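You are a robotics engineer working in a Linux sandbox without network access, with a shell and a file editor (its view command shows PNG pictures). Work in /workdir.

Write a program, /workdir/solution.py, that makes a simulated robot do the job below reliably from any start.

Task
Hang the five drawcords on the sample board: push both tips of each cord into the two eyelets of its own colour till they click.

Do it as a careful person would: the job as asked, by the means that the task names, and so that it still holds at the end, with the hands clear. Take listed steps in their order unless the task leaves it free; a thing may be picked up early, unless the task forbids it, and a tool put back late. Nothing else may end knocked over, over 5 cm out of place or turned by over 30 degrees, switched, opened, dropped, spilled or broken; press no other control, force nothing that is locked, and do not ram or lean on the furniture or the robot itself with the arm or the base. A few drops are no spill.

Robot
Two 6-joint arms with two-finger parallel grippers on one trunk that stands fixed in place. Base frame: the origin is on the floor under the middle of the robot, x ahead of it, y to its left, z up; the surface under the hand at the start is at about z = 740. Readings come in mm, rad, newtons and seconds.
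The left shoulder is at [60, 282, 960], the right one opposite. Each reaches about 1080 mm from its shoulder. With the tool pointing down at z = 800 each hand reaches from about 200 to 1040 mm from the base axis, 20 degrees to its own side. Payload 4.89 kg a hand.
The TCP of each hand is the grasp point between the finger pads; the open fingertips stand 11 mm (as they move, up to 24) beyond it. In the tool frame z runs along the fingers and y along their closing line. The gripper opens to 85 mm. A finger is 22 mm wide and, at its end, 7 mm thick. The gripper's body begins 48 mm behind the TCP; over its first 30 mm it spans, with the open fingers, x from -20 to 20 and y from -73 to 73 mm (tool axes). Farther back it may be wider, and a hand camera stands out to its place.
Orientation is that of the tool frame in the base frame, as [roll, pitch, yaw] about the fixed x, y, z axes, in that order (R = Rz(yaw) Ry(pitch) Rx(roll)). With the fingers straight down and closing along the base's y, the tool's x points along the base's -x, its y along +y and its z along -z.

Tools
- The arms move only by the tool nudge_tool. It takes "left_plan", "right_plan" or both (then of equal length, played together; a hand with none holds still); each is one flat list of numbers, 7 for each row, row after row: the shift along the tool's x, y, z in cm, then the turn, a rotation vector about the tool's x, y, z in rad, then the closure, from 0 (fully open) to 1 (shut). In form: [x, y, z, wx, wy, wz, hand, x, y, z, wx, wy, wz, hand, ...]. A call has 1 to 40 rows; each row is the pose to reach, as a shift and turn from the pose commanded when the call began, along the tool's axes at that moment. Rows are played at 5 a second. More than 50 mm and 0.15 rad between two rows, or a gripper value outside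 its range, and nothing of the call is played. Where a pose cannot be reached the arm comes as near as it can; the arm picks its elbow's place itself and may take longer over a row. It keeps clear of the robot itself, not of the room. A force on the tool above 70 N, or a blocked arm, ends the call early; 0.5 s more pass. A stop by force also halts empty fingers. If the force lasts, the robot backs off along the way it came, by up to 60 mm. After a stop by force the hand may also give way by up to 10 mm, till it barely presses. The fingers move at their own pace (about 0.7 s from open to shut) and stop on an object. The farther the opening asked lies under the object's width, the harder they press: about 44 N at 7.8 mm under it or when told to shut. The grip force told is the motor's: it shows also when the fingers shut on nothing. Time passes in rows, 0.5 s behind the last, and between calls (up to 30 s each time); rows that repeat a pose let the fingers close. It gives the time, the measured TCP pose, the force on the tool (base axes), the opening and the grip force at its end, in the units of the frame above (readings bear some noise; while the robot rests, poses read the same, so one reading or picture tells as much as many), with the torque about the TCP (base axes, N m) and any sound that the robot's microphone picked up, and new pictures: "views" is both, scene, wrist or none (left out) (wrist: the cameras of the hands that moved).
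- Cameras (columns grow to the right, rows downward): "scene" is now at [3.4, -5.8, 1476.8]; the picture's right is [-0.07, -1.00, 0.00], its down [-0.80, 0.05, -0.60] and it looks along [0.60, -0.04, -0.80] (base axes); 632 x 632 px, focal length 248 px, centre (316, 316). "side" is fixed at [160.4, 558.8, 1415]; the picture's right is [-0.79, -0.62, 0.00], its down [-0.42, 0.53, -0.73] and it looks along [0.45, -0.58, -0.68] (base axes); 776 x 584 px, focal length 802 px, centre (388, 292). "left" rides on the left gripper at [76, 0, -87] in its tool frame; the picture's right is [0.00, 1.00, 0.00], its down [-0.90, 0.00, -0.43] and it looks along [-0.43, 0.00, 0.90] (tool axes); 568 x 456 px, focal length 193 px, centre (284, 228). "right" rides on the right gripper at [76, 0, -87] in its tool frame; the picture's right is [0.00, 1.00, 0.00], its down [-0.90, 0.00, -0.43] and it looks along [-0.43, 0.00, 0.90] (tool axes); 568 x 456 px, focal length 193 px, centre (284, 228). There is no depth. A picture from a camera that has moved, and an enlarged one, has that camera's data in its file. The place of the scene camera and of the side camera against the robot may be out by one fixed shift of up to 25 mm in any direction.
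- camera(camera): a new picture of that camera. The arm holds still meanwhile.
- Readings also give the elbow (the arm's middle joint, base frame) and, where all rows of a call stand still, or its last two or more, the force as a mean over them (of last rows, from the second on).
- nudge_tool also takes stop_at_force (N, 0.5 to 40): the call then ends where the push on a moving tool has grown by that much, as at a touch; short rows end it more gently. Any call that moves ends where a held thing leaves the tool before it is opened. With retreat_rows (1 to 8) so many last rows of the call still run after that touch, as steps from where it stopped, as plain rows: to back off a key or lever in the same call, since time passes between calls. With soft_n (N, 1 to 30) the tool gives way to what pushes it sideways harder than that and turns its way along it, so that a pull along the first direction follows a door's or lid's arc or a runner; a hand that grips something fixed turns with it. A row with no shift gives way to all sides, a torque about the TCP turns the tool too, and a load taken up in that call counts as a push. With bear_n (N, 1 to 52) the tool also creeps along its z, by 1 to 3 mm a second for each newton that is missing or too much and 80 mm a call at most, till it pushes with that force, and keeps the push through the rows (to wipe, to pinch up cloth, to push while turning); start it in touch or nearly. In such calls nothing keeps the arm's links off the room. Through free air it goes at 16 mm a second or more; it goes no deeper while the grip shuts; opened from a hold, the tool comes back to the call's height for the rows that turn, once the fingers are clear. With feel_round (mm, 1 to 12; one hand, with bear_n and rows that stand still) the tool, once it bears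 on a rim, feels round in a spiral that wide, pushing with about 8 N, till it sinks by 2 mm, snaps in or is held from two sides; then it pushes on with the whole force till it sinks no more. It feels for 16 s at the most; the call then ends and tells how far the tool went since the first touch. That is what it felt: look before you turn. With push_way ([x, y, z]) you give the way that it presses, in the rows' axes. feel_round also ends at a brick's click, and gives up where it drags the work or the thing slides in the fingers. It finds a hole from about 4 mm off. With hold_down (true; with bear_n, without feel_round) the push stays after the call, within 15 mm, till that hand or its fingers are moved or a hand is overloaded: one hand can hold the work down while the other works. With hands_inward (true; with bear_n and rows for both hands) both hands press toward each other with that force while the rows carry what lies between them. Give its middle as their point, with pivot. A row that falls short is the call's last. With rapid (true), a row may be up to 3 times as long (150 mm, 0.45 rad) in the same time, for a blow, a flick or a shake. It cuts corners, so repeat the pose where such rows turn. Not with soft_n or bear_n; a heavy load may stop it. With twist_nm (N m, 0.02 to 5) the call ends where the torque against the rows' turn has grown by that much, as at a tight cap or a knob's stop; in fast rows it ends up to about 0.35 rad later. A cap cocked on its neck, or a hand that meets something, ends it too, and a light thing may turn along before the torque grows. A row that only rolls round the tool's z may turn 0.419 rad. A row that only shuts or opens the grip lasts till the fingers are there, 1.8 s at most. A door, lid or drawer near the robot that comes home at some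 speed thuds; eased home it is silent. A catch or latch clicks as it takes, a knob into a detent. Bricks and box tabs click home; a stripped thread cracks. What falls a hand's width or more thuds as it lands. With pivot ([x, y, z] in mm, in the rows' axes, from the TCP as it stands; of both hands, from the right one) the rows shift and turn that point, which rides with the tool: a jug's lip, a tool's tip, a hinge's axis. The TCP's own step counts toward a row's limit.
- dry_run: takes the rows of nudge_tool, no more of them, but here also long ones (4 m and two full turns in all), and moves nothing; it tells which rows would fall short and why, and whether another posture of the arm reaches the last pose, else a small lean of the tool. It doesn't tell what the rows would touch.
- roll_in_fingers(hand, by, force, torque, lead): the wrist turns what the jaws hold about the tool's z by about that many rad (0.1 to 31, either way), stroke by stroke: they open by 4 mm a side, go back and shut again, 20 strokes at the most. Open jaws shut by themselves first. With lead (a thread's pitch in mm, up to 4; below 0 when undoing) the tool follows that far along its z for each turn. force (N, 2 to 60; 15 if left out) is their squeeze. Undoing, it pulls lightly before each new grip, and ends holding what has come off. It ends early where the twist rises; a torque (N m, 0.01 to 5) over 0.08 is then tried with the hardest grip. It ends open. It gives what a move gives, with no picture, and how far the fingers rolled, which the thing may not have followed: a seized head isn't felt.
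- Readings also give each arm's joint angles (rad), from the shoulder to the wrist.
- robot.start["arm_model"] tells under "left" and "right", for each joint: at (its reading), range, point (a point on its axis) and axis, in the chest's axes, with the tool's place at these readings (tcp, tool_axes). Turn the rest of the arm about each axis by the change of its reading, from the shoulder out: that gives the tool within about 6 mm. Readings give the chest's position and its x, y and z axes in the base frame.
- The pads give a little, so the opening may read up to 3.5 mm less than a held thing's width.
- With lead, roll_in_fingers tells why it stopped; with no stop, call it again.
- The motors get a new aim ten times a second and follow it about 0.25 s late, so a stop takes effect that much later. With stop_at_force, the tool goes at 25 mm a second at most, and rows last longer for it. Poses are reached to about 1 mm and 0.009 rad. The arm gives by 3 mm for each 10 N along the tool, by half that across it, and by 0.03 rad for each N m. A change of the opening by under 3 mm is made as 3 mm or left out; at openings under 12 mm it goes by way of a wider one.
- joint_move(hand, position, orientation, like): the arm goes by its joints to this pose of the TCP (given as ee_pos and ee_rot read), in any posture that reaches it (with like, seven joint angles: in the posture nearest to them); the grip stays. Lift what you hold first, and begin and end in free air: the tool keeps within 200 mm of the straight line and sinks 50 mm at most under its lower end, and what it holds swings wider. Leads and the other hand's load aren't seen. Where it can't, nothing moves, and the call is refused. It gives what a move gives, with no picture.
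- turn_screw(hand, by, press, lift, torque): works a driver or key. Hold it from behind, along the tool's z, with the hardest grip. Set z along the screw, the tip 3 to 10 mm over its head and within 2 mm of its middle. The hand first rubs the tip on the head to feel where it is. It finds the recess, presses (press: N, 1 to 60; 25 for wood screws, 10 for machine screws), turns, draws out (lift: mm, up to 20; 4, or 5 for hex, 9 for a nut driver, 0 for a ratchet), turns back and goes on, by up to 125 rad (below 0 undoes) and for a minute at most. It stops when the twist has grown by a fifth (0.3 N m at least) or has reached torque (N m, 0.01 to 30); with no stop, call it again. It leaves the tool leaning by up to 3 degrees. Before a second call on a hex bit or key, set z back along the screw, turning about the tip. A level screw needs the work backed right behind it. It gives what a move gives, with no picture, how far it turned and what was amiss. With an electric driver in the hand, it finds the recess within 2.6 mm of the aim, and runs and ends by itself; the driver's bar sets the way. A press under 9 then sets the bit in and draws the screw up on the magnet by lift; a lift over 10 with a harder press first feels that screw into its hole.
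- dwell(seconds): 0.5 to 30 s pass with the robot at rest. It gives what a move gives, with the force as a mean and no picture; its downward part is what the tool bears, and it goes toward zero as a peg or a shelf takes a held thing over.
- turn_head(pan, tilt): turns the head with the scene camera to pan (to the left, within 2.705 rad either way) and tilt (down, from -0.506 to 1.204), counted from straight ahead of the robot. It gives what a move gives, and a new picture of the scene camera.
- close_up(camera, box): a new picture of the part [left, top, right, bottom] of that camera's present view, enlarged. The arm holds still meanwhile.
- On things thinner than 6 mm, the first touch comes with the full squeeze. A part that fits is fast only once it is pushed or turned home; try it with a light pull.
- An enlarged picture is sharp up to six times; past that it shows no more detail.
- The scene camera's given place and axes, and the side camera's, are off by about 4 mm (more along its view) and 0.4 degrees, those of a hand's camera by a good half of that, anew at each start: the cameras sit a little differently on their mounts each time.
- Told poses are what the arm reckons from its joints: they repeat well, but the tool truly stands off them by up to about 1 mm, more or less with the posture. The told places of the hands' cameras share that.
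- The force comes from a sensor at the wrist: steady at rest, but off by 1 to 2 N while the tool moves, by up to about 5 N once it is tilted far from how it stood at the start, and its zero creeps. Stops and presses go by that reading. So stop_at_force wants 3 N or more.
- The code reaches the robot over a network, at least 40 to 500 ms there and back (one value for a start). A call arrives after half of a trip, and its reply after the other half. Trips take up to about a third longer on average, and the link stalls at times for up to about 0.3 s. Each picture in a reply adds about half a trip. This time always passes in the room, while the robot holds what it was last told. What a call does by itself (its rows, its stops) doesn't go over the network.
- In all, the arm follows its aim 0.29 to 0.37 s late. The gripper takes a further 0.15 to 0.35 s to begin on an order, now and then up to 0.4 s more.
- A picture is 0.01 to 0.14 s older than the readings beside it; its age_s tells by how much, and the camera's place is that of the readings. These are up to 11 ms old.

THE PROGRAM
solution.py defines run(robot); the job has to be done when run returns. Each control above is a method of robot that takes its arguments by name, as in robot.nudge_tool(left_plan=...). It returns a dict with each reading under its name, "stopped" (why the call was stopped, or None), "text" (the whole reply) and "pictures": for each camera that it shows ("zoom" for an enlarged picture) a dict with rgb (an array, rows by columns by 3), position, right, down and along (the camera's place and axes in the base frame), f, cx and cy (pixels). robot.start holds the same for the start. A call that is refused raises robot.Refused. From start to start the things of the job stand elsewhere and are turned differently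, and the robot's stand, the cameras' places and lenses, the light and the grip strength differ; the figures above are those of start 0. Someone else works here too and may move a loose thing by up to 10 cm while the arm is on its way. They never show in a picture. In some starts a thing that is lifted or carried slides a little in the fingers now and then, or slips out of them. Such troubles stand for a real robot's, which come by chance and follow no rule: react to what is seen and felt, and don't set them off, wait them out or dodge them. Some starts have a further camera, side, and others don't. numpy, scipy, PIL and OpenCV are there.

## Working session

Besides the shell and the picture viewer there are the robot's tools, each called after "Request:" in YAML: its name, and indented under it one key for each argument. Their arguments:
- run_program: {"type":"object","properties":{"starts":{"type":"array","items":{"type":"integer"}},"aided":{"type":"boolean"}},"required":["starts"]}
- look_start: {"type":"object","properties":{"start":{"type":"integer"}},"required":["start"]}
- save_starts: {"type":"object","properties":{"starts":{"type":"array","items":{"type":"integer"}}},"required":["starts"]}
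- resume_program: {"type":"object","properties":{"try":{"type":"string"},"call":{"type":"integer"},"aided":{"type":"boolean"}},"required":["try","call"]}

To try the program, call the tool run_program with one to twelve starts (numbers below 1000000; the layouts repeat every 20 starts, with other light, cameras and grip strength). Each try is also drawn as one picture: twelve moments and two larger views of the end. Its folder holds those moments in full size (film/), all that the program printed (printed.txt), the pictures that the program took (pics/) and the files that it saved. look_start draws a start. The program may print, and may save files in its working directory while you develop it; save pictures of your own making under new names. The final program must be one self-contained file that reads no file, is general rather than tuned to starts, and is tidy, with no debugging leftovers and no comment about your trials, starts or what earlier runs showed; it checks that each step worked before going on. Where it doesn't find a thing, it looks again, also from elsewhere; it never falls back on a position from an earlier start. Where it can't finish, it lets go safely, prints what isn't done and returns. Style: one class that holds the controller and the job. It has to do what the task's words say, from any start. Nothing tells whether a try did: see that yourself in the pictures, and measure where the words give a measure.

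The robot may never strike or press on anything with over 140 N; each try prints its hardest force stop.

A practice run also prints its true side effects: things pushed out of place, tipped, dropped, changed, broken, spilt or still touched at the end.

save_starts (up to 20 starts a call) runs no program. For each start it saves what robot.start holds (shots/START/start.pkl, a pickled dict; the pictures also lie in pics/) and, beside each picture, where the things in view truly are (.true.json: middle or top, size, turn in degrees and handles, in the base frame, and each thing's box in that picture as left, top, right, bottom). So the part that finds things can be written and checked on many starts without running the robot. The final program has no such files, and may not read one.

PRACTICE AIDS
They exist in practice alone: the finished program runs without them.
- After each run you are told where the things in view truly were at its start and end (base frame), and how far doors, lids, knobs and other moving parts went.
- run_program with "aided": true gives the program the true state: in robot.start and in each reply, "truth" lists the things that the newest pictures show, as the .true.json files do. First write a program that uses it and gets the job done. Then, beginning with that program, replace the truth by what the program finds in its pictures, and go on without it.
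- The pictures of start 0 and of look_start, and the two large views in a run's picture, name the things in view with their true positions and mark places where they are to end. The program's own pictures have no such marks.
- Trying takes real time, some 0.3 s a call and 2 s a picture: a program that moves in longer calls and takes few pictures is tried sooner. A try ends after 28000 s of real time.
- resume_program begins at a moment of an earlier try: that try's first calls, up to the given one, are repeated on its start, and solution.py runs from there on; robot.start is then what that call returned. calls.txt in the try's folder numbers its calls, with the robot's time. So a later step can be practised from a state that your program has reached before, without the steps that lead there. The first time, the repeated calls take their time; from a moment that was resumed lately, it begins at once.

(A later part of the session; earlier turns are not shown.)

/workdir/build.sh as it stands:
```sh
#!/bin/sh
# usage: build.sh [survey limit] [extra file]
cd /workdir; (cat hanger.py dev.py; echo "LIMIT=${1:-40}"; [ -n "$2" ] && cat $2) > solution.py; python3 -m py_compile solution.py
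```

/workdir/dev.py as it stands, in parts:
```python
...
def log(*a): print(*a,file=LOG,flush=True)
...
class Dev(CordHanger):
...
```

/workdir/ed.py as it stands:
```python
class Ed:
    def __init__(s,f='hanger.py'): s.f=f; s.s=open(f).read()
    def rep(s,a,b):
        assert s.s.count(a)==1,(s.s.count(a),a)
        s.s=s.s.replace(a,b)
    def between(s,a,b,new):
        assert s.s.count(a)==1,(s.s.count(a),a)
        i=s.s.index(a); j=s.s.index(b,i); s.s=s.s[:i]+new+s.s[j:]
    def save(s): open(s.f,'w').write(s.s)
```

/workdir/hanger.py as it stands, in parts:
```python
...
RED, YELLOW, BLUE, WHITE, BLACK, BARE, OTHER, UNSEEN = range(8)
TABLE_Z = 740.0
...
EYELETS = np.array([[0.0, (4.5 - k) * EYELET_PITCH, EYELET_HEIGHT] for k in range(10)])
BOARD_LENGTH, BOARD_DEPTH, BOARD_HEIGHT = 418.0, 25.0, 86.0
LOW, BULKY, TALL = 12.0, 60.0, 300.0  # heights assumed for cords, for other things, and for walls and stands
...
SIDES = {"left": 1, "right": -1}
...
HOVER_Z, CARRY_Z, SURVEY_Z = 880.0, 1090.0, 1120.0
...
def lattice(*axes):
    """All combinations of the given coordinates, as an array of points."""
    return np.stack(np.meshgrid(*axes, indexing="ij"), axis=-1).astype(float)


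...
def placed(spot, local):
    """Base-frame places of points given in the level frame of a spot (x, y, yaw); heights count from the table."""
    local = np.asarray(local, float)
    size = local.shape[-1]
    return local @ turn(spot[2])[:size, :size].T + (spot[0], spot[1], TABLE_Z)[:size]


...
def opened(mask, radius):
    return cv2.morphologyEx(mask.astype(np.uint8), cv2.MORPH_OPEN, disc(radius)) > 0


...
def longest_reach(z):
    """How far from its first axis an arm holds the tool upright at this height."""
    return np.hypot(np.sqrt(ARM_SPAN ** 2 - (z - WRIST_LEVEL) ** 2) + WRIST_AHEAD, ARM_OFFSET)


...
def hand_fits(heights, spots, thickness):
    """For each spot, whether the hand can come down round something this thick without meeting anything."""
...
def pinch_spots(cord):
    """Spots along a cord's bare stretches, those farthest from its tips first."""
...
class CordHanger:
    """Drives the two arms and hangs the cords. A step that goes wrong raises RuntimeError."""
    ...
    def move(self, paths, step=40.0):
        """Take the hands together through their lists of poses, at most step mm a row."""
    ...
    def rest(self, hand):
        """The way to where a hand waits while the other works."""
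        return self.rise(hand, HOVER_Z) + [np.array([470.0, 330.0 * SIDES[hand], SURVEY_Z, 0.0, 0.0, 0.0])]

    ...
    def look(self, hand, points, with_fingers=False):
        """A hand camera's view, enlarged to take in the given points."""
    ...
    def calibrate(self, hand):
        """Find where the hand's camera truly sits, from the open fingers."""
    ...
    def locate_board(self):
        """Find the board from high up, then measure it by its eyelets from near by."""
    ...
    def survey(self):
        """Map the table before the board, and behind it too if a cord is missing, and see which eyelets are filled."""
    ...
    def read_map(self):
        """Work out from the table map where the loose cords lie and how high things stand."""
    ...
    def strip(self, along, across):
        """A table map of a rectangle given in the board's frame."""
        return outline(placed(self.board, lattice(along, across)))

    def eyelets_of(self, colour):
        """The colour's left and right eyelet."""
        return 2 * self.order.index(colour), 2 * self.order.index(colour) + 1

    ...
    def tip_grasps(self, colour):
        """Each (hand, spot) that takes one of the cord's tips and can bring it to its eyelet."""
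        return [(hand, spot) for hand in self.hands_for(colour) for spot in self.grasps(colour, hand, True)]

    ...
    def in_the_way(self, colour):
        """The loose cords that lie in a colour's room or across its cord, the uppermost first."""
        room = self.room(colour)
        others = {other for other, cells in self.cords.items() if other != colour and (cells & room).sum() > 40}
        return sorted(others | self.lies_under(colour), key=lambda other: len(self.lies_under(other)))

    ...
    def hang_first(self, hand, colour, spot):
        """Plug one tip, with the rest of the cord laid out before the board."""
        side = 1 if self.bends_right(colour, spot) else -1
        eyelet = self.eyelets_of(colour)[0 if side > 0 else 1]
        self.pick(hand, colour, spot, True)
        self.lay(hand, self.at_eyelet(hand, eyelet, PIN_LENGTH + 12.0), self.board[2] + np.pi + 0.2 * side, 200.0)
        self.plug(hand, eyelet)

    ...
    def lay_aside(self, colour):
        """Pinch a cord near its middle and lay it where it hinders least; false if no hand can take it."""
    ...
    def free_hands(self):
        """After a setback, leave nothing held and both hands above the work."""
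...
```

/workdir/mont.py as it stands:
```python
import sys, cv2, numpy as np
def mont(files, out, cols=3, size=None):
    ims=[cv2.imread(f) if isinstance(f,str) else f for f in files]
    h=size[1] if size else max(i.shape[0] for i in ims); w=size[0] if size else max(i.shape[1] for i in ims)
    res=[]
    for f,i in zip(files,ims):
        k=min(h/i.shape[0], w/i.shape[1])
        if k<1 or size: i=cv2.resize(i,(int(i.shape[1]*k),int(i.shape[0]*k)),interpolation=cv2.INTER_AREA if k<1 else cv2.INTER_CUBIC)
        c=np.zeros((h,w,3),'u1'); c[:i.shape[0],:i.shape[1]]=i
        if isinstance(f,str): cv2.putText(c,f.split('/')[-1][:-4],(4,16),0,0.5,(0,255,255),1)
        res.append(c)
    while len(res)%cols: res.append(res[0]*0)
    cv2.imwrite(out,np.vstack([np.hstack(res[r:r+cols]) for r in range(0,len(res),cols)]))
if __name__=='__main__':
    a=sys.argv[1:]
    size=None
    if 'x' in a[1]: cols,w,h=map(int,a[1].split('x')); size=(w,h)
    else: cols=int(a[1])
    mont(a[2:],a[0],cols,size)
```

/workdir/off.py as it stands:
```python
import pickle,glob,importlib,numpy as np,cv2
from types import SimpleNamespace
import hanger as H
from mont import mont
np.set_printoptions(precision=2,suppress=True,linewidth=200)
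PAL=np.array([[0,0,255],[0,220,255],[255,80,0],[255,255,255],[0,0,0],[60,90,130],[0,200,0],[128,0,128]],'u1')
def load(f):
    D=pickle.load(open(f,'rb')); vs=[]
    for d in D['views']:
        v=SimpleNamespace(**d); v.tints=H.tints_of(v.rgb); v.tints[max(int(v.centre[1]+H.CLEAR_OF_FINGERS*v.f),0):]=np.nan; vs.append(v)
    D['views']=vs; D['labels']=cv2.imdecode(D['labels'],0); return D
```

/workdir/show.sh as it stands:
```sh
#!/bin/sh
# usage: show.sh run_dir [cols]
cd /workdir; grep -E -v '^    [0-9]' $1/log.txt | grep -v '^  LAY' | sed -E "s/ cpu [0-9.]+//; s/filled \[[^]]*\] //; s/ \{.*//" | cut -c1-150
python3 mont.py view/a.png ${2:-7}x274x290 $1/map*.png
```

View /workdir/view/a.png

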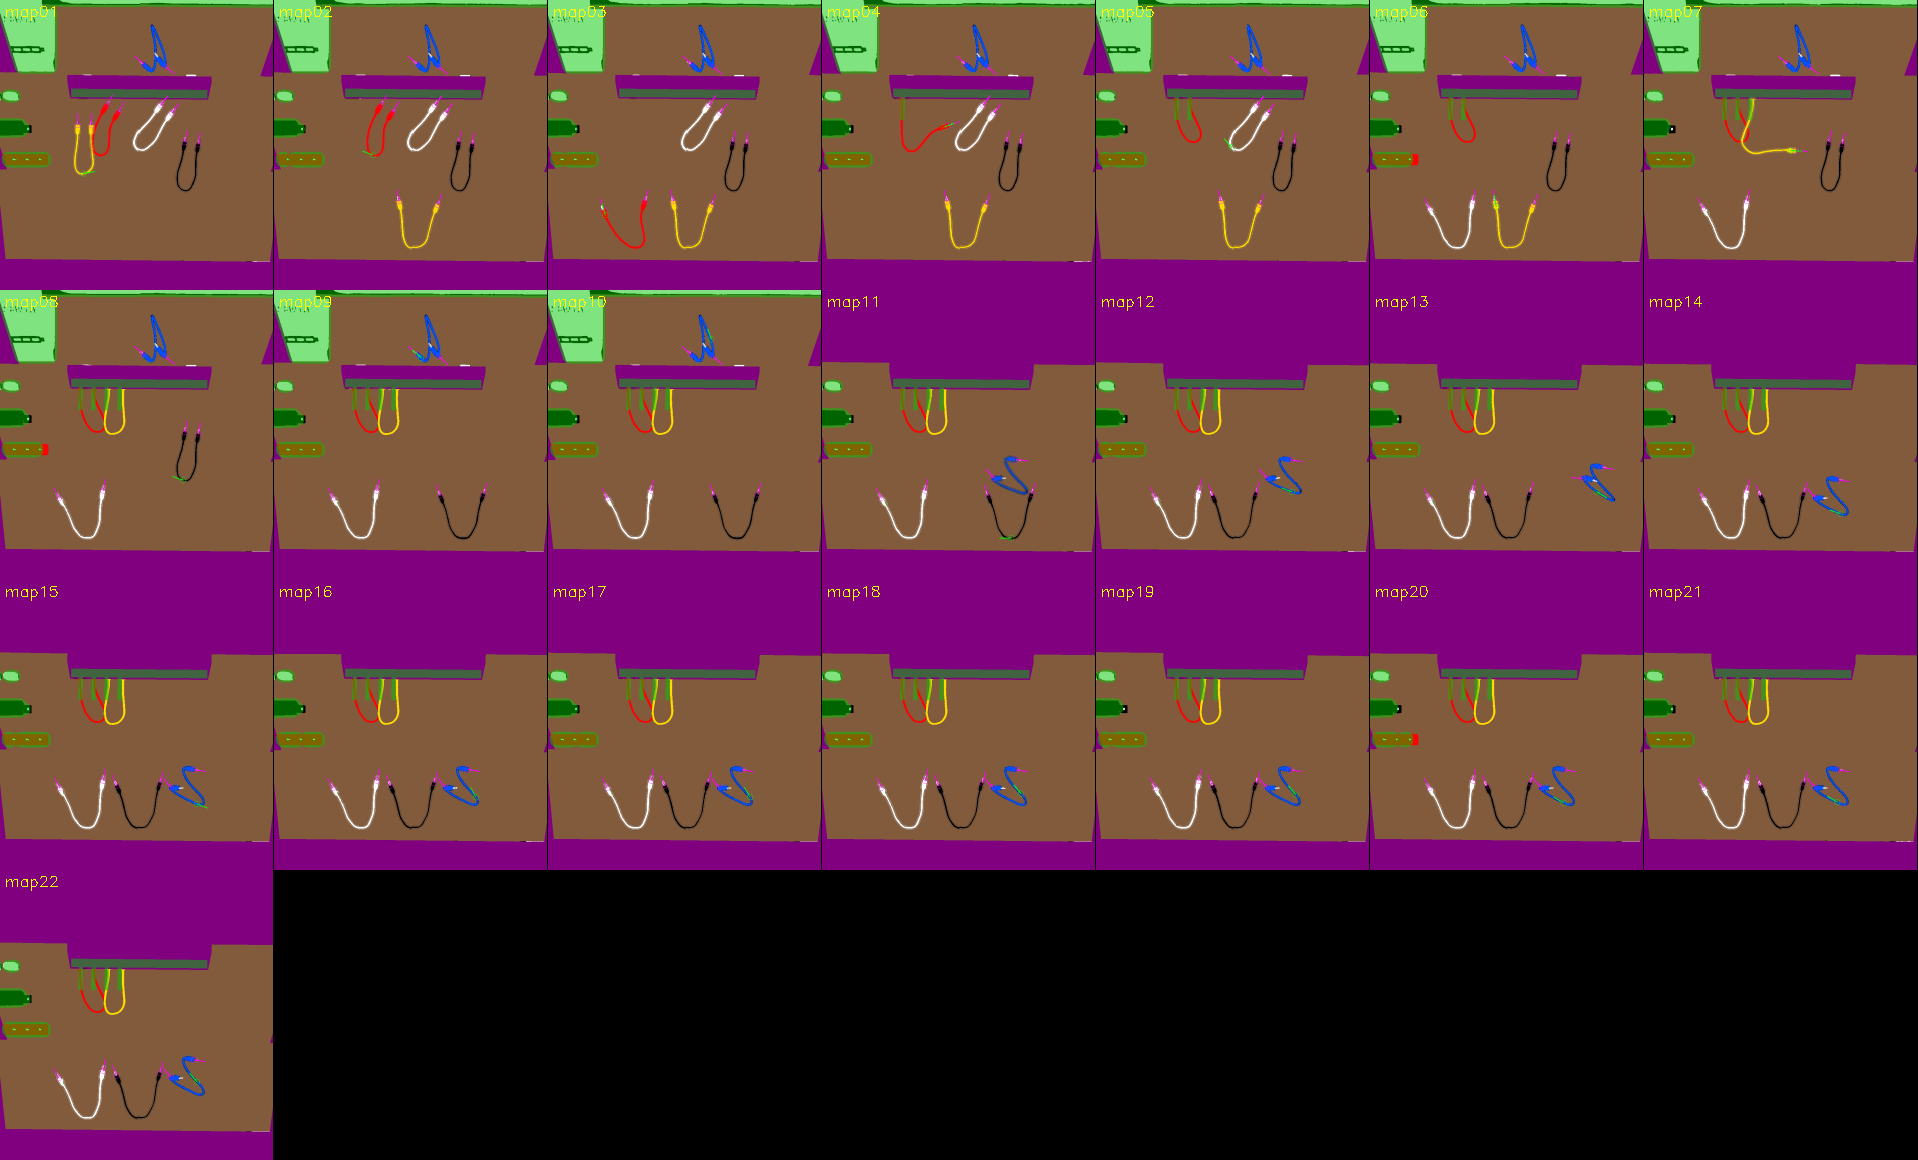

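View /workdir/runs/014_start11/film.png

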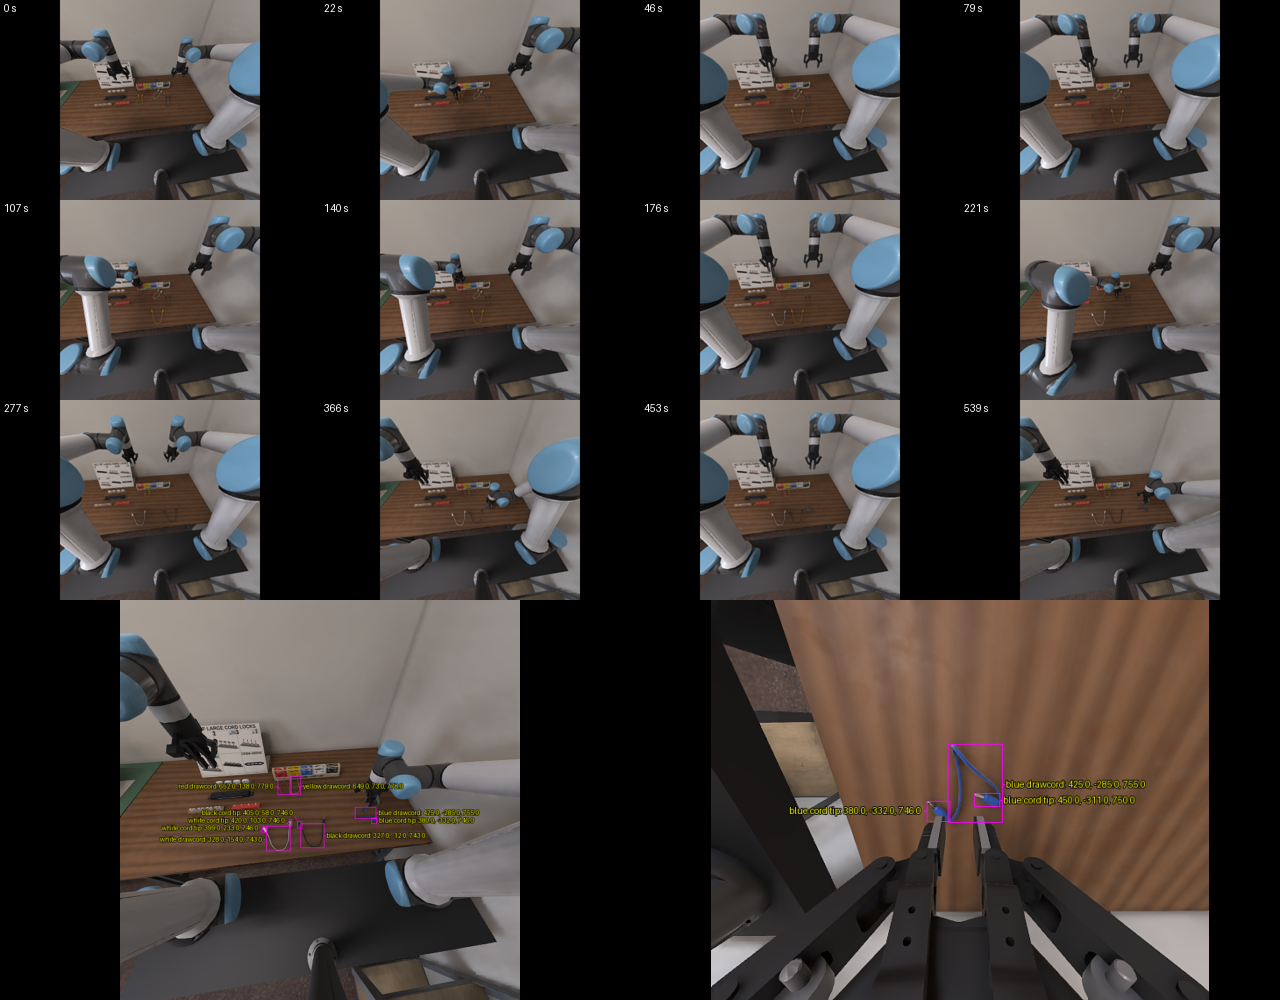

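```bash
cd /workdir; ls runs/014_start11/pics | tr '\n' ' ' | cut -c1-3000; ./show.sh runs/014_start1; cp view/a.png view/b.png; ./show.sh runs/014_start15
```

```text
000_left.json 000_left.png 000_right.json 000_right.png 000_scene.json 000_scene.png 000_side.json 000_side.png 002_zoom.json 002_zoom.png 003_zoom.json 003_zoom.png 007_zoom.json 007_zoom.png 009_zoom.json 009_zoom.png 012_zoom.json 012_zoom.png 013_zoom.json 013_zoom.png 015_zoom.json 015_zoom.png 016_zoom.json 016_zoom.png 019_zoom.json 019_zoom.png 020_zoom.json 020_zoom.png 023_zoom.json 023_zoom.png 037_zoom.json 037_zoom.png 039_zoom.json 039_zoom.png 041_zoom.json 041_zoom.png 042_zoom.json 042_zoom.png 044_zoom.json 044_zoom.png 045_zoom.json 045_zoom.png 048_zoom.json 048_zoom.png 063_zoom.json 063_zoom.png 064_zoom.json 064_zoom.png 066_zoom.json 066_zoom.png 067_zoom.json 067_zoom.png 069_zoom.json 069_zoom.png 070_zoom.json 070_zoom.png 073_zoom.json 073_zoom.png 088_zoom.json 088_zoom.png 089_zoom.json 089_zoom.png 092_zoom.json 092_zoom.png 093_zoom.json 093_zoom.png 095_zoom.json 095_zoom.png 096_zoom.json 096_zoom.png 099_zoom.json 099_zoom.png 113_zoom.json 113_zoom.png 114_zoom.json 114_zoom.png 116_zoom.json 116_zoom.png 117_zoom.json 117_zoom.png 119_zoom.json 119_zoom.png 121_zoom.json 121_zoom.png 123_zoom.json 123_zoom.png 137_zoom.json 137_zoom.png 138_zoom.json 138_zoom.png 140_zoom.json 140_zoom.png 141_zoom.json 141_zoom.png 143_zoom.json 143_zoom.png 144_zoom.json 144_zoom.png 146_zoom.json 146_zoom.png 161_zoom.json 161_zoom.png 162_zoom.json 162_zoom.png 164_zoom.json 164_zoom.png 165_zoom.json 165_zoom.png 167_zoom.json 167_zoom.png 168_zoom.json 168_zoom.png 170_zoom.json 170_zoom.png 184_zoom.json 184_zoom.png 185_zoom.json 185_zoom.png 187_zoom.json 187_zoom.png 188_zoom.json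 188_zoom.png 191_zoom.json 191_zoom.png 192_zoom.json 192_zoom.png 194_zoom.json 194_zoom.png 206_zoom.json 206_zoom.png 207_zoom.json 207_zoom.png 209_zoom.json 209_zoom.png 210_zoom.json 210_zoom.png 213_zoom.json 213_zoom.png 214_zoom.json 214_zoom.png 216_zoom.json 216_zoom.png 220_zoom.json 220_zoom.png 221_zoom.json 221_zoom.png 223_zoom.json 223_zoom.png 224_zoom.json 224_zoom.png 226_zoom.json 226_zoom.png 227_zoom.json 227_zoom.png 230_zoom.json 230_zoom.png 242_zoom.json 242_zoom.png 243_zoom.json 243_zoom.png 245_zoom.json 245_zoom.png 246_zoom.json 246_zoom.png 249_zoom.json 249_zoom.png 261_zoom.json 261_zoom.png 262_zoom.json 262_zoom.png 264_zoom.json 264_zoom.png 265_zoom.json 265_zoom.png 267_zoom.json 267_zoom.png 279_zoom.json 279_zoom.png 280_zoom.json 280_zoom.png 283_zoom.json 283_zoom.png 284_zoom.json 284_zoom.png 286_zoom.json 286_zoom.png 298_zoom.json 298_zoom.png 299_zoom.json 299_zoom.png 301_zoom.json 301_zoom.png 302_zoom.json 302_zoom.png 304_zoom.json 304_zoom.png 308_zoom.json 308_zoom.png 309_zoom.json 309_zoom.png 312_zoom.json 312_zoom.png 313_zoom.json 313_zoom.png 315_zoom.json 315_zoom.png 319_zoom.json 319_zoom.png 320_zoom.json 320_zoom.png 322_zoom.json 322_zoom.png 323_zoom.json 323_zoom.png 325_zoom.json 325_zoom.png 330_zoom.json 330_zoom.png 331_zoom.json 331_zoom.png 333_zoom.json 333_zoom.png
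BOARD [688.9   -8.44  -0.  ] [0, 1, 2, 3, 4]
SURVEY 1 call 14 t 11.4 clicked 0 edge -500.0
  PICK left yellow [514.   159.     1.57] pinch target red
SURVEY 2 call 31 t 43.2 clicked 0 edge -500.0
  PICK left red [572.25  99.6    0.35] tip target red
  PLUG left 0 True t 6.3 seat [-0.19  0.41 -0.5  -0.    0.01  0.01]
SURVEY 3 call 49 t 72.8 clicked 1 edge -500.0
  FREE red 0 [ -61. -111.] -49
  PICK left red [617.63  72.79  -0.86] tip target red
  PLUG left 1 True t 6.4 seat [ 0.27  0.81 -0.7   0.    0.01  0.  ]
SURVEY 4 call 66 t 96.6 clicked 2 edge -500.0
  PICK right white [526.  -75.    1.4] pinch target yellow
SURVEY 5 call 83 t 126.9 clicked 2 edge -500.0
  PICK right blue [433.   -54.     1.22] pinch target yellow
SURVEY 6 call 100 t 157.6 clicked 2 edge -500.0
  PICK left yellow [373.36 222.61   0.59] tip target yellow
  PLUG left 2 True t 5.9 seat [-0.76  0.41 -0.8   0.    0.01  0.  ]
SURVEY 7 call 118 t 186.9 clicked 3 edge -500.0
  FREE yellow 2 [-121. -134.] -74
  PICK left yellow [563.49 -26.74  -1.28] tip target yellow
  PLUG left 3 True t 6.3 seat [ 0.7   0.61 -0.5   0.    0.01  0.  ]
SURVEY 8 call 135 t 211.9 clicked 4 edge -500.0
  PICK right blue [343.14  50.23   0.43] tip target blue
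  PLUG right 4 True t 6.3 seat [ 0.77  0.41 -0.4   0.01  0.01 -0.  ]
SURVEY 9 call 153 t 241.9 clicked 5 edge -500.0
  FREE blue 4 [-144. -138.] -88
  PICK right blue [ 544.11 -110.58   -1.53] tip target blue
  PLUG right 5 True t 6.3 seat [ 0.73  0.41 -0.7   0.    0.01  0.  ]
SURVEY 10 call 170 t 267.9 clicked 6 edge -500.0
  PICK right white [ 387.94 -166.21   -0.19] tip target white
  PLUG right 6 True t 6.4 seat [ 0.5   0.41 -0.8   0.01  0.    0.  ]
SURVEY 11 call 188 t 296.5 clicked 7 edge -500.0
  FREE white 6 [-110. -129.] -68
  PICK right white [ 573.1  -182.75   -1.18] tip target white
  PLUG right 7 True t 6.2 seat [-0.24  0.71 -0.3   0.    0.01 -0.  ]
SURVEY 12 call 205 t 320.6 clicked 8 edge -500.0
  PICK right black [ 578.  -277.    -1.4] pinch target black
SURVEY 13 call 222 t 351.7 clicked 8 edge -500.0
  PICK right black [342.46 -54.07   0.36] tip target black
  PLUG right 8 True t 6.5 seat [ 0.73  0.41 -0.4   0.    0.01 -0.01]
SURVEY 14 call 240 t 382.0 clicked 9 edge -500.0
  FREE black 8 [-148. -146.] -87
  PICK right black [ 539.97 -278.52   -1.51] tip target black
  PLUG right 9 True t 6.3 seat [-0.21  0.41 -0.4   0.    0.01  0.  ]
SURVEY 15 call 257 t 407.1 clicked 10 edge -500.0
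BOARD [689.14  -7.03  -0.01] [0, 1, 2, 3, 4]
SURVEY 1 call 17 t 15.2 clicked 0 edge -502.0
  PICK left yellow [446.   141.    -1.05] pinch target red
SURVEY 2 call 37 t 48.8 clicked 0 edge -502.0
  PICK left red [562.09  85.95   0.18] tip target red
  PLUG left 0 True t 6.8 seat [-0.85  0.44 -0.2  -0.    0.01  0.01]
SURVEY 3 call 58 t 83.0 clicked 1 edge -502.0
  FREE red 0 [ -84. -122.] -63
  PICK left red [599.2   65.44  -1.1 ] tip target red
  PLUG left 1 True t 6.9 seat [ 0.24  0.33 -0.2   0.   -0.   -0.  ]
SURVEY 4 call 78 t 111.9 clicked 2 edge -502.0
  PICK right blue [445.  -95.    1.4] pinch target yellow
SURVEY 5 call 98 t 147.2 clicked 2 edge -502.0
  PICK left yellow [357.85 243.98   0.79] tip target yellow
  PLUG left 2 True t 6.7 seat [0.13 0.43 0.3  0.   0.01 0.01]
SURVEY 6 call 119 t 182.2 clicked 3 edge -502.0
  FREE yellow 2 [-166. -131.] -93
  PICK left yellow [524.81 -21.77  -1.63] tip target yellow
  PLUG left 3 True t 6.8 seat [ 2.02  0.73 -0.3  -0.    0.01  0.  ]
SURVEY 7 call 139 t 214.5 clicked 4 edge -502.0
  PICK right blue [344.01 -70.72   0.32] tip target blue
  PLUG right 4 True t 6.6 seat [ 0.22 -0.57 -0.6   0.    0.01 -0.  ]
SURVEY 8 call 160 t 249.5 clicked 5 edge -502.0
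  FREE blue 4 [-148. -129.] -88
  PICK right blue [ 540.36 -100.47   -1.53] tip target blue
  PLUG right 5 True t 6.7 seat [-0.39 -0.57 -0.3   0.    0.01 -0.01]
SURVEY 9 call 180 t 279.8 clicked 6 edge -502.0
  PICK right black [ 485.   -187.      1.22] pinch target white
SURVEY 10 call 200 t 314.6 clicked 6 edge -502.0
  PICK right black [334.6  -56.98   0.52] tip target black
  PLUG right 8 True t 6.8 seat [-0.41 -0.67 -0.5  -0.    0.01  0.  ]
SURVEY 11 call 221 t 351.1 clicked 7 edge -502.0
  FREE black 8 [-129. -141.] -78
  PICK right black [ 556.12 -271.91   -1.35] tip target black
  PLUG right 9 True t 7.1 seat [-0.02 -0.57 -0.3  -0.    0.01 -0.01]
SURVEY 12 call 241 t 381.4 clicked 8 edge -502.0
  SETBACK no cord that is left can be taken
SURVEY 13 call 252 t 391.3 clicked 8 edge -502.0
  SETBACK no cord that is left can be taken
SURVEY 14 call 263 t 400.8 clicked 8 edge -502.0
  SETBACK no cord that is left can be taken
SURVEY 15 call 274 t 410.1 clicked 8 edge -502.0
  SETBACK no cord that is left can be taken
SURVEY 16 call 285 t 419.5 clicked 8 edge -502.0
  SETBACK no cord that is left can be taken
SURVEY 17 call 296 t 429.1 clicked 8 edge -502.0
  SETBACK no cord that is left can be taken
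SURVEY 18 call 307 t 438.7 clicked 8 edge -502.0
  SETBACK no cord that is left can be taken
SURVEY 19 call 318 t 448.4 clicked 8 edge -502.0
  SETBACK no cord that is left can be taken
SURVEY 20 call 329 t 458.1 clicked 8 edge -502.0
  SETBACK no cord that is left can be taken
SURVEY 21 call 340 t 467.6 clicked 8 edge -502.0
  SETBACK no cord that is left can be taken
SURVEY 22 call 351 t 477.2 clicked 8 edge -502.0
  SETBACK no cord that is left can be taken
```

```bash
cd /workdir; python3 mont.py view/c.png 3x600x560 runs/014_start11/pics/{194,216,286,304,333}_zoom.png runs/014_start15/pics/020_zoom.png; python3 -c "
import cv2
a=cv2.imread('runs/014_start15/map12.png'); cv2.imwrite('view/d.png',a)"
```

```text
[ WARN:0@0.048] global loadsave.cpp:275 findDecoder imread_('runs/014_start15/pics/020_zoom.png'): can't open/read file: check file path/integrity
Traceback (most recent call last):
  File "/workdir/mont.py", line 19, in <module>
    mont(a[2:],a[0],cols,size)
    ~~~~^^^^^^^^^^^^^^^^^^^^^^
  File "/workdir/mont.py", line 7, in mont
    k=min(h/i.shape[0], w/i.shape[1])
            ^^^^^^^
AttributeError: 'NoneType' object has no attribute 'shape'
```

View /workdir/view/c.png

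```text
The path /workdir/view/c.png does not exist. Please provide a valid path.
```

View /workdir/view/d.png

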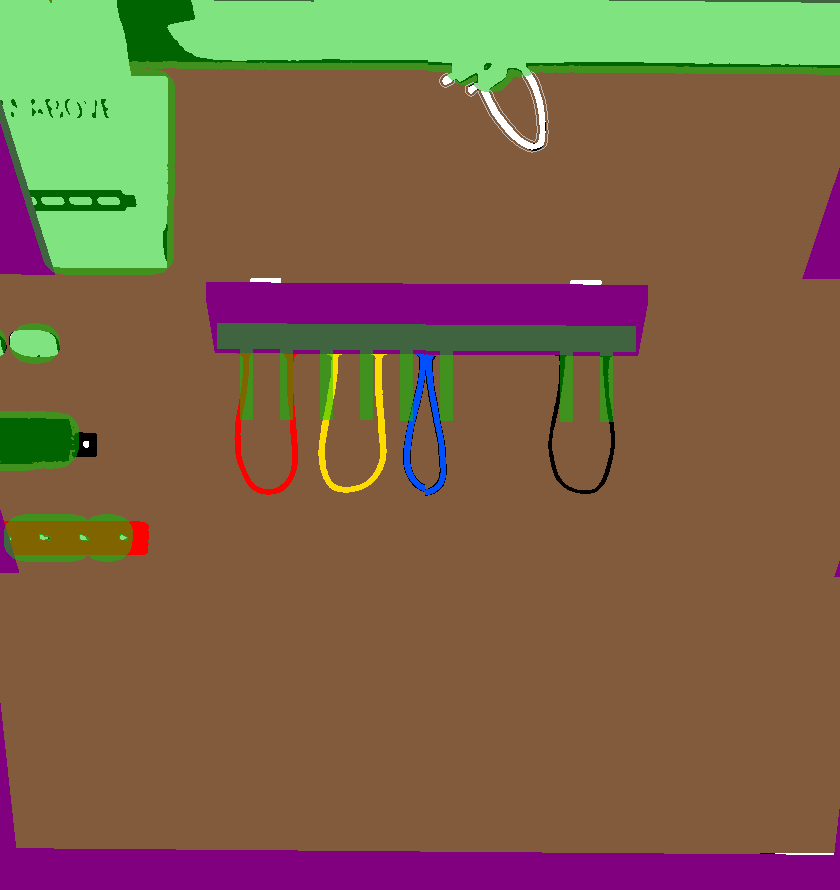

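```bash
cd /workdir; ls runs/014_start15/pics | head -40 | tr '\n' ' '; python3 mont.py view/c.png 3x600x560 runs/014_start11/pics/{194,216,286,304,333}_zoom.png runs/014_start15/pics/019_zoom.png
```

```text
000_left.json 000_left.png 000_right.json 000_right.png 000_scene.json 000_scene.png 000_side.json 000_side.png 002_zoom.json 002_zoom.png 003_zoom.json 003_zoom.png 007_zoom.json 007_zoom.png 009_zoom.json 009_zoom.png 012_zoom.json 012_zoom.png 013_zoom.json 013_zoom.png 015_zoom.json 015_zoom.png 016_zoom.json 016_zoom.png 018_zoom.json 018_zoom.png 019_zoom.json 019_zoom.png 022_zoom.json 022_zoom.png 037_zoom.json 037_zoom.png 038_zoom.json 038_zoom.png 040_zoom.json 040_zoom.png 041_zoom.json 041_zoom.png 043_zoom.json 043_zoom.png 
```

View /workdir/view/c.png

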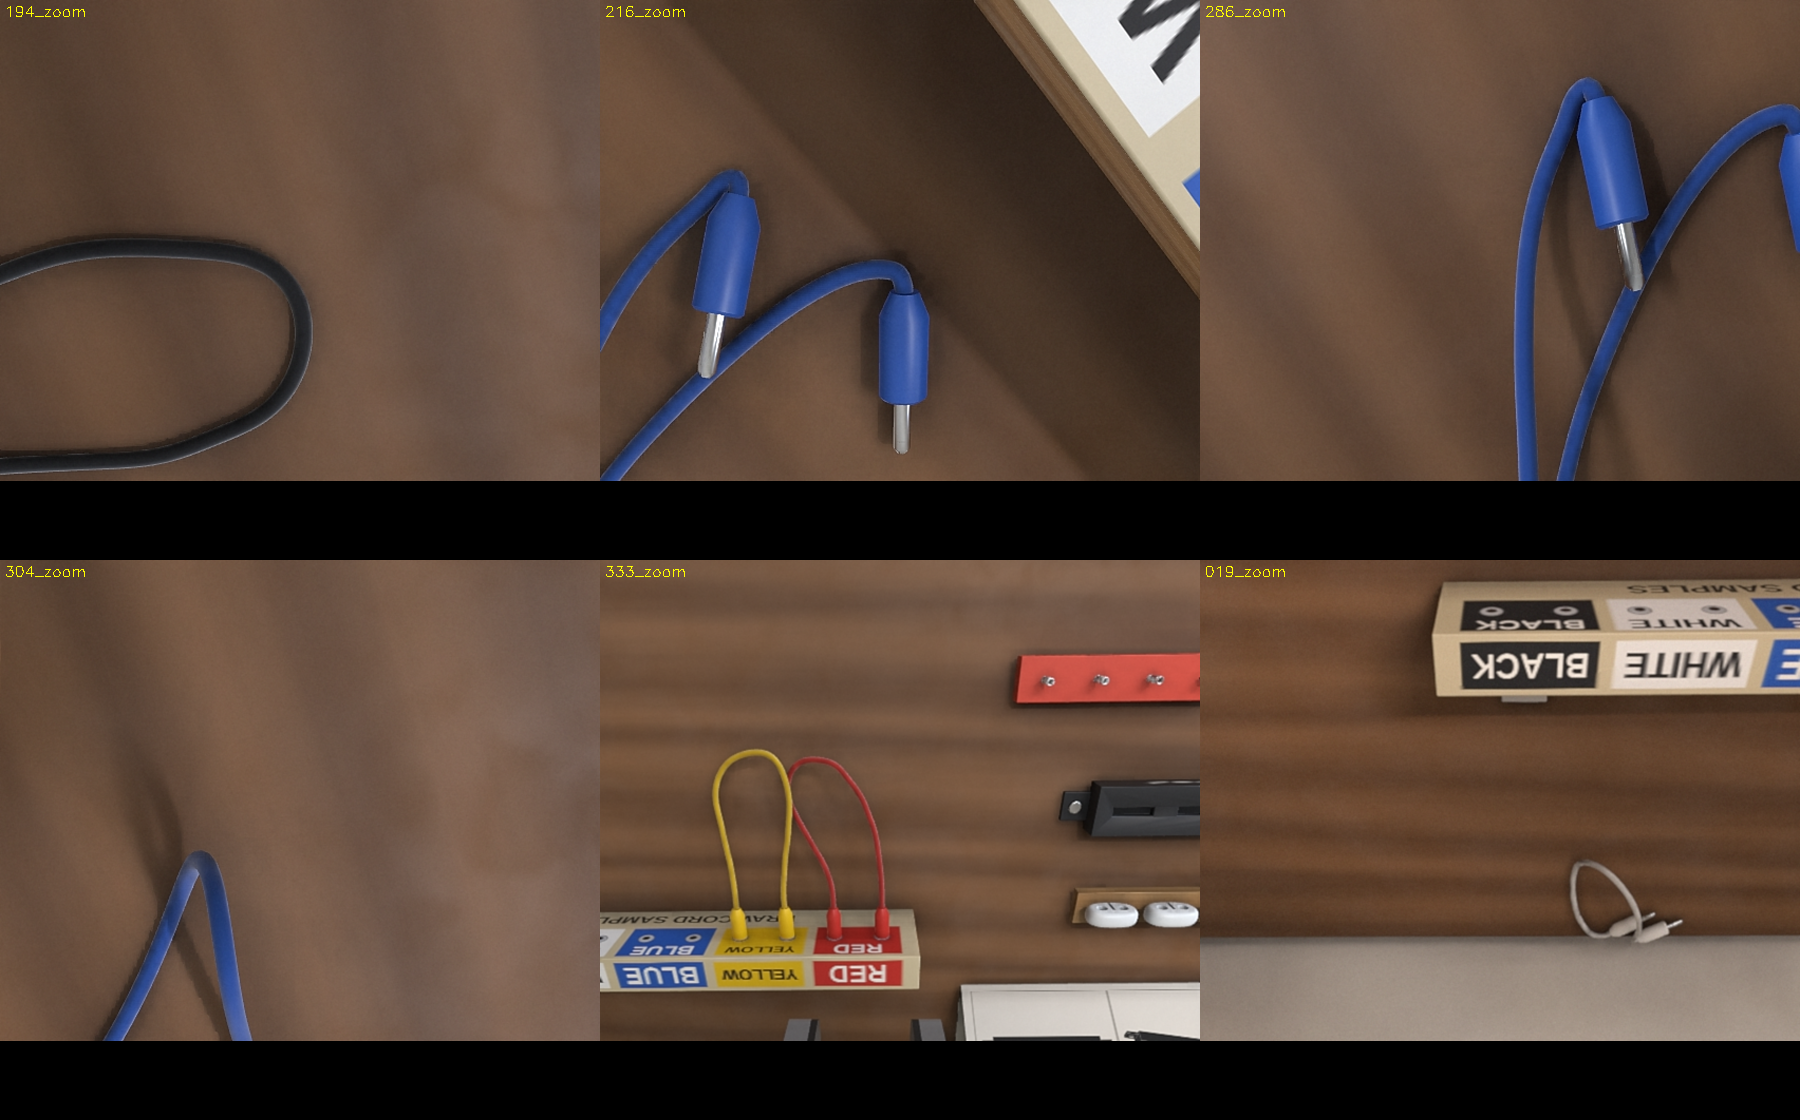

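```bash
cd /workdir; cat > t3.py <<'E'
from off import *
D=load('runs/014_start15/survey12.pkl')
s=H.CordHanger.__new__(H.CordHanger)
s.board,s.order,s.filled,s.clicked,s.labels,s.edge,s.misses=D['board'],D['order'],D['filled'],D['clicked'],D['labels'],-502,[]
s.read_map()
print({c:m.sum() for c,m in s.cords.items()})
sp=H.pinch_spots(s.cords[3]); print(len(sp))
for p in sp[::8]:
    print(p, round(np.hypot(p[0]-60,p[1]+420)), H.hand_fits(s.heights,[p,p+(0,0,np.pi)],8.0))
print([H.longest_reach(z) for z in (764,800,840,880)])
E
python3 t3.py; cat exp.py; python3 - <<'E'
import json,glob
for n in (11,15):
    for f in sorted(glob.glob(f'/workdir/shots/{n}/**/*scene*.true.json',recursive=True)):
        d=json.load(open(f))
        for t in (d if isinstance(d,list) else d.get('things',d)):
            s=json.dumps(t)
            if ('blue' in s and n==11) or ('white' in s and n==15): print(n,s[:300])
E
```

```text
{3: np.int64(1133)}
298
[915.  -85.    0.7] 918 [False False]
[918.  -82.    0.7] 922 [False False]
[920.  -82.    0.7] 924 [False False]
[919.  -83.    0.7] 923 [False False]
[916.  -83.    0.7] 920 [False False]
[904.   -94.     0.87] 905 [False False]
[ 928.   -122.      0.17] 918 [False False]
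[ 901.   -100.      0.87] 900 [False False]
[ 908. -123.    0.] 899 [False False]
[ 919. -123.    0.] 909 [False False]
[ 917. -122.    0.] 907 [False False]
[ 911. -122.    0.] 902 [False False]
[938.   -69.     0.52] 946 [False False]
[ 943.   -117.      0.35] 934 [False False]
[918.  -85.    0.7] 921 [False False]
[940.   -69.     0.52] 947 [False False]
[ 909. -124.    0.] 899 [False False]
[899.   -98.     0.87] 899 [False False]
[ 894.   -108.      1.22] 890 [False False]
[930.   -72.     0.52] 937 [False False]
[ 906.   -121.      2.97] 897 [False False]
[ 899.   -121.      2.79] 891 [False False]
[ 909. -121.    0.] 900 [False False]
[ 913. -121.    0.] 904 [False False]
[936.   -74.     0.52] 942 [False False]
[ 900.   -104.      1.05] 897 [False False]
[924.   -75.     0.52] 930 [False False]
[ 896.   -101.      0.87] 895 [False False]
[ 945.   -115.      0.35] 936 [False False]
[941.   -66.     0.52] 949 [False False]
[ 898. -123.    0.] 889 [False False]
[ 907. -125.    0.] 897 [False False]
[943.   -70.     0.17] 950 [False False]
[ 897. -123.    0.] 888 [False False]
[945.   -68.     0.35] 952 [False False]
[ 896. -123.    0.] 887 [False False]
[946.   -68.     0.17] 953 [False False]
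[ 891.   -116.      1.22] 885 [False False]
[np.float64(911.5839355919716), np.float64(908.7361804549664), np.float64(903.6684288337233), np.float64(896.5594273239366)]
def run(robot):
    global LOG
    LOG=open('log.txt','w'); s=Dev(robot)
    s.move({hand: s.rest(hand) for hand in SIDES})
    for hand in SIDES: s.calibrate(hand)
    s.locate_board(); s.survey(); s.target=RED
    h,spot=s.tip_grasp(RED,['left']); s.pick(h,RED,spot,True)
    end=s.at_eyelet(h,0,PIN_LENGTH+12)
    s.move({'right':[np.array([480,-120,900.,np.pi/2,-0.9,0])]})
    n=0
    def shot(tag):
        nonlocal n; n+=1
        p=robot.camera(camera='right')['pictures']['right']; cv2.imwrite('r%02d_%s.png'%(n,tag),p['rgb'][:,:,::-1])
    for name,back,z0,mid in (('a',280,1090,None),('b',340,1050,None),('c',340,1050,(200,880)),('d',300,1050,(200,860))):
        top=upright(h,end[:2]+placed((0,0,np.pi+0.1),(back,0.0)),z0,0)
        s.move({h:s.rise(h,z0)+[top]},step=30); shot(name+'top')
        half=(top+end)/2 if mid is None else upright(h,end[:2]+placed((0,0,np.pi+0.1),(mid[0],0.0)),mid[1],0)
        s.move({h:[half]},step=25); shot(name+'mid')
        s.move({h:[end]},step=25); shot(name+'end')
11 {"name": "blue drawcord", "centre": [884.0, -64.0, 755.0], "corners": [[936.0, -52.0, 766.0], [825.0, -40.0, 746.0], [835.0, -85.0, 744.0], [934.0, -56.0, 781.0]], "top_z": 786.0, "box": [302, 244, 312, 260]}
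11 {"name": "blue cord tip", "centre": [854.0, -70.0, 752.0], "size": [12.0, 12.0, 42.0], "yaw": -69.0, "tilt": 107, "foot_top_z": [738.0, 766.0]}
15 {"name": "white drawcord", "centre": [929.0, -96.0, 761.0], "corners": [[975.0, -104.0, 745.0], [977.0, -61.0, 750.0], [883.0, -98.0, 781.0], [888.0, -119.0, 755.0]], "top_z": 788.0, "box": [311, 195, 330, 211]}
15 {"name": "white cord tip", "centre": [962.0, -68.0, 746.0], "size": [12.0, 12.0, 42.0], "yaw": 34.0, "tilt": 90, "foot_top_z": [738.0, 753.0]}
15 {"name": "white cord tip", "centre": [969.0, -43.0, 747.0], "size": [12.0, 12.0, 42.0], "yaw": 33.0, "tilt": 80, "foot_top_z": [735.0, 759.0], "box": [300, 195, 311, 202]}
```

```bash
cd /workdir; python3 - <<'E'
from ed import Ed
e=Ed()
e.rep("(radius < longest_reach(HOVER_Z))","(radius < longest_reach(TABLE_Z + BULKY))")
e.rep("""        self.heights[bulky & self.strip((BOARD_DEPTH + 40, 900), (-900, 900))] = TALL
""","""        wide = opened(bulky | (self.labels == UNSEEN), 35)
        self.heights[bulky & wide & self.strip((BOARD_DEPTH + 40, 900), (-900, 900))] = TALL
""")
e.save()
E
python3 t3.py | grep True
cat > exp.py <<'E'
def run(robot):
    global LOG
    LOG=open('log.txt','w'); s=Dev(robot)
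    s.move({hand: s.rest(hand) for hand in SIDES})
    for hand in SIDES: s.calibrate(hand)
    s.locate_board(); s.survey()
    c=s.target=max(s.cords,key=lambda c:np.argwhere(s.cords[c])[:,0].mean())
    n=0
    def shot(tag,h,pt):
        nonlocal n; n+=1
        v=s.look(h,pt+lattice([-110,110],[-110,110],[-30,40])); cv2.imwrite('r%02d_%s.png'%(n,tag),v.rgb[:,:,::-1])
    def attempt(f):
        for k in range(4):
            try: return f()
            except RuntimeError as e: s.free_hands()
            finally: s.survey()
    for other in s.in_the_way(c): attempt(lambda: s.lay_aside(other))
    attempt(lambda: s.lay_aside(c))
    def first():
        g=s.tip_grasps(c); log(g)
        if not g: s.lay_aside(c); raise RuntimeError('again')
        s.hang_first(g[0][0],c,g[0][1])
    attempt(first)
    e=placed(s.board,EYELETS[s.eyelets_of(c)[0]]+(-50,-20,-10))
    for h,pose in (('right',[e[0]-80,e[1]-150,900,np.pi/3,-0.5,0]),('right',[e[0]-150,e[1],900,0,-0.5,0]),('right',[e[0]+40,e[1],950,0,0.2,0])):
        s.move({'left':s.rest('left'),h:[np.array(pose)]}); shot('a',h,e)
E
./build.sh 40 exp.py
```

```text
(no output)
```

Request:
run_program:
  starts: [11,15]
  aided: true

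```text
start 11: the program crashed; ended at 143 s after 91 calls; force stops 0; side effects: blue drawcord is still touched; picture: runs/015_start11/film.png
truly, at the start (base frame, mm): red drawcord middle [622.0, 106.0, 743.0]; red cord tip middle [712.0, 94.0, 746.0], turned -121.0 degrees; red cord tip middle [691.0, 58.0, 746.0], turned -121.0 degrees; yellow drawcord middle [563.0, 161.0, 743.0]; yellow cord tip middle [650.0, 180.0, 746.0], turned -91.0 degrees; yellow cord tip middle [649.0, 138.0, 746.0], turned -91.0 degrees; blue drawcord middle [884.0, -64.0, 755.0]; blue cord tip middle [854.0, -70.0, 752.0], turned -69.0 degrees; white drawcord middle [630.0, -37.0, 743.0]; white cord tip middle [713.0, -69.0, 746.0], turned -125.0 degrees; white cord tip middle [689.0, -104.0, 746.0], turned -125.0 degrees; black drawcord middle [510.0, -155.0, 743.0]; black cord tip middle [599.0, -148.0, 746.0], turned -98.0 degrees; black cord tip middle [593.0, -189.0, 746.0], turned -98.0 degrees; large lock spring middle [550.0, 290.0, 763.0], turned -90.0 degrees; spring rack middle [550.0, 347.0, 750.0], turned -90.0 degrees
truly, at the end (base frame, mm): red drawcord middle [622.0, 106.0, 743.0]; red cord tip middle [712.0, 94.0, 746.0], turned -121.0 degrees; red cord tip middle [691.0, 58.0, 746.0], turned -121.0 degrees; yellow drawcord middle [563.0, 161.0, 743.0]; yellow cord tip middle [650.0, 180.0, 746.0], turned -91.0 degrees; yellow cord tip middle [649.0, 138.0, 746.0], turned -91.0 degrees; blue drawcord middle [724.0, -173.0, 1095.0]; blue cord tip middle [772.0, -204.0, 1081.0], turned 148.0 degrees; blue cord tip middle [739.0, -166.0, 1065.0], turned 82.0 degrees; white drawcord middle [327.0, -14.0, 743.0]; white cord tip middle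 [408.0, 55.0, 746.0], turned -69.0 degrees; white cord tip middle [409.0, -82.0, 746.0], turned -110.0 degrees; black drawcord middle [349.0, -160.0, 743.0]; black cord tip middle [450.0, -192.0, 746.0], turned -127.0 degrees; black cord tip middle [340.0, -266.0, 746.0], turned -165.0 degrees; large lock housing middle [735.0, 374.0, 766.0], turned -90.0 degrees
Traceback (most recent call last):
  File "solution.py", line 926, in run
    attempt(first)
    ~~~~~~~^^^^^^^
  File "solution.py", line 917, in attempt
    try: return f()
                ~^^
  File "solution.py", line 924, in first
    if not g: s.lay_aside(c); raise RuntimeError('again')
              ~~~~~~~~~~~^^^
  File "solution.py", line 761, in lay_aside
    self.lay(hand, upright(hand, goal, self.grip_z + 15.0, yaw), goal[2], 170.0)
    ~~~~~~~~^^^^^^^^^^^^^^^^^^^^^^^^^^^^^^^^^^^^^^^^^^^^^^^^^^^^^^^^^^^^^^^^^^^^
  File "solution.py", line 878, in lay
    log('  LAY',end,round(trail,2)); super().lay(hand,end,trail,*a)
                                     ~~~~~~~~~~~^^^^^^^^^^^^^^^^^^^
  File "solution.py", line 661, in lay
    self.move({hand: self.rise(hand, CARRY_Z) + [upright(hand, top, CARRY_Z, top[3]), top]}, step=30.0)
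    ~~~~~~~~~^^^^^^^^^^^^^^^^^^^^^^^^^^^^^^^^^^^^^^^^^^^^^^^^^^^^^^^^^^^^^^^^^^^^^^^^^^^^^^^^^^^^^^^^^^
  File "solution.py", line 404, in move
    self.play({hand: poses[first:first + 40] for hand, poses in rows.items()})
    ~~~~~~~~~^^^^^^^^^^^^^^^^^^^^^^^^^^^^^^^^^^^^^^^^^^^^^^^^^^^^^^^^^^^^^^^^^
  File "solution.py", line 856, in play
    super().play(rows,**o); r=s.readings; s.calls+=1
    ~~~~~~~~~~~~^^^^^^^^^^
  File "solution.py", line 385, in play
    self.readings = self.robot.nudge_tool(**plans, **options)
                    ~~~~~~~~~~~~~~~~~~~~~^^^^^^^^^^^^^^^^^^^^
Refused: row 1 steps farther than a row can; nothing moved

start 15: the program ran to its end; ended at 255 s after 146 calls; force stops 0; side effects: none; picture: runs/015_start15/film.png
truly, at the start (base frame, mm): red drawcord middle [489.0, 52.0, 743.0]; red cord tip middle [571.0, 87.0, 746.0], turned -81.0 degrees; red cord tip middle [577.0, 45.0, 746.0], turned -81.0 degrees; yellow drawcord middle [497.0, 161.0, 743.0]; yellow cord tip middle [568.0, 214.0, 746.0], turned -67.0 degrees; yellow cord tip middle [585.0, 176.0, 746.0], turned -67.0 degrees; blue drawcord middle [501.0, -94.0, 743.0]; blue cord tip middle [588.0, -73.0, 746.0], turned -90.0 degrees; blue cord tip middle [588.0, -115.0, 746.0], turned -90.0 degrees; white drawcord middle [929.0, -96.0, 761.0]; white cord tip middle [962.0, -68.0, 746.0], turned 34.0 degrees; white cord tip middle [969.0, -43.0, 747.0], turned 33.0 degrees; black drawcord middle [540.0, -207.0, 743.0]; black cord tip middle [628.0, -218.0, 746.0], turned -111.0 degrees; black cord tip middle [613.0, -257.0, 746.0], turned -111.0 degrees; large lock spring middle [500.0, 290.0, 763.0], turned -90.0 degrees
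truly, at the end (base frame, mm): red drawcord middle [489.0, 52.0, 743.0]; red cord tip middle [571.0, 87.0, 746.0], turned -81.0 degrees; red cord tip middle [577.0, 45.0, 746.0], turned -81.0 degrees; yellow drawcord middle [497.0, 161.0, 743.0]; yellow cord tip middle [568.0, 214.0, 746.0], turned -67.0 degrees; yellow cord tip middle [585.0, 176.0, 746.0], turned -67.0 degrees; blue drawcord middle [279.0, -133.0, 743.0]; blue cord tip middle [360.0, -76.0, 746.0], turned -75.0 degrees; blue cord tip middle [365.0, -187.0, 746.0], turned -104.0 degrees; white drawcord middle [526.0, -35.0, 756.0]; white cord tip middle [512.0, -106.0, 747.0], turned -44.0 degrees; white cord tip middle [622.0, -42.0, 749.0], turned 5.0 degrees; black drawcord middle [277.0, 48.0, 743.0]; black cord tip middle [352.0, 121.0, 746.0], turned -67.0 degrees; black cord tip middle [366.0, -6.0, 746.0], turned -101.0 degrees; large lock spring middle [500.0, 290.0, 763.0], turned -90.0 degrees
```

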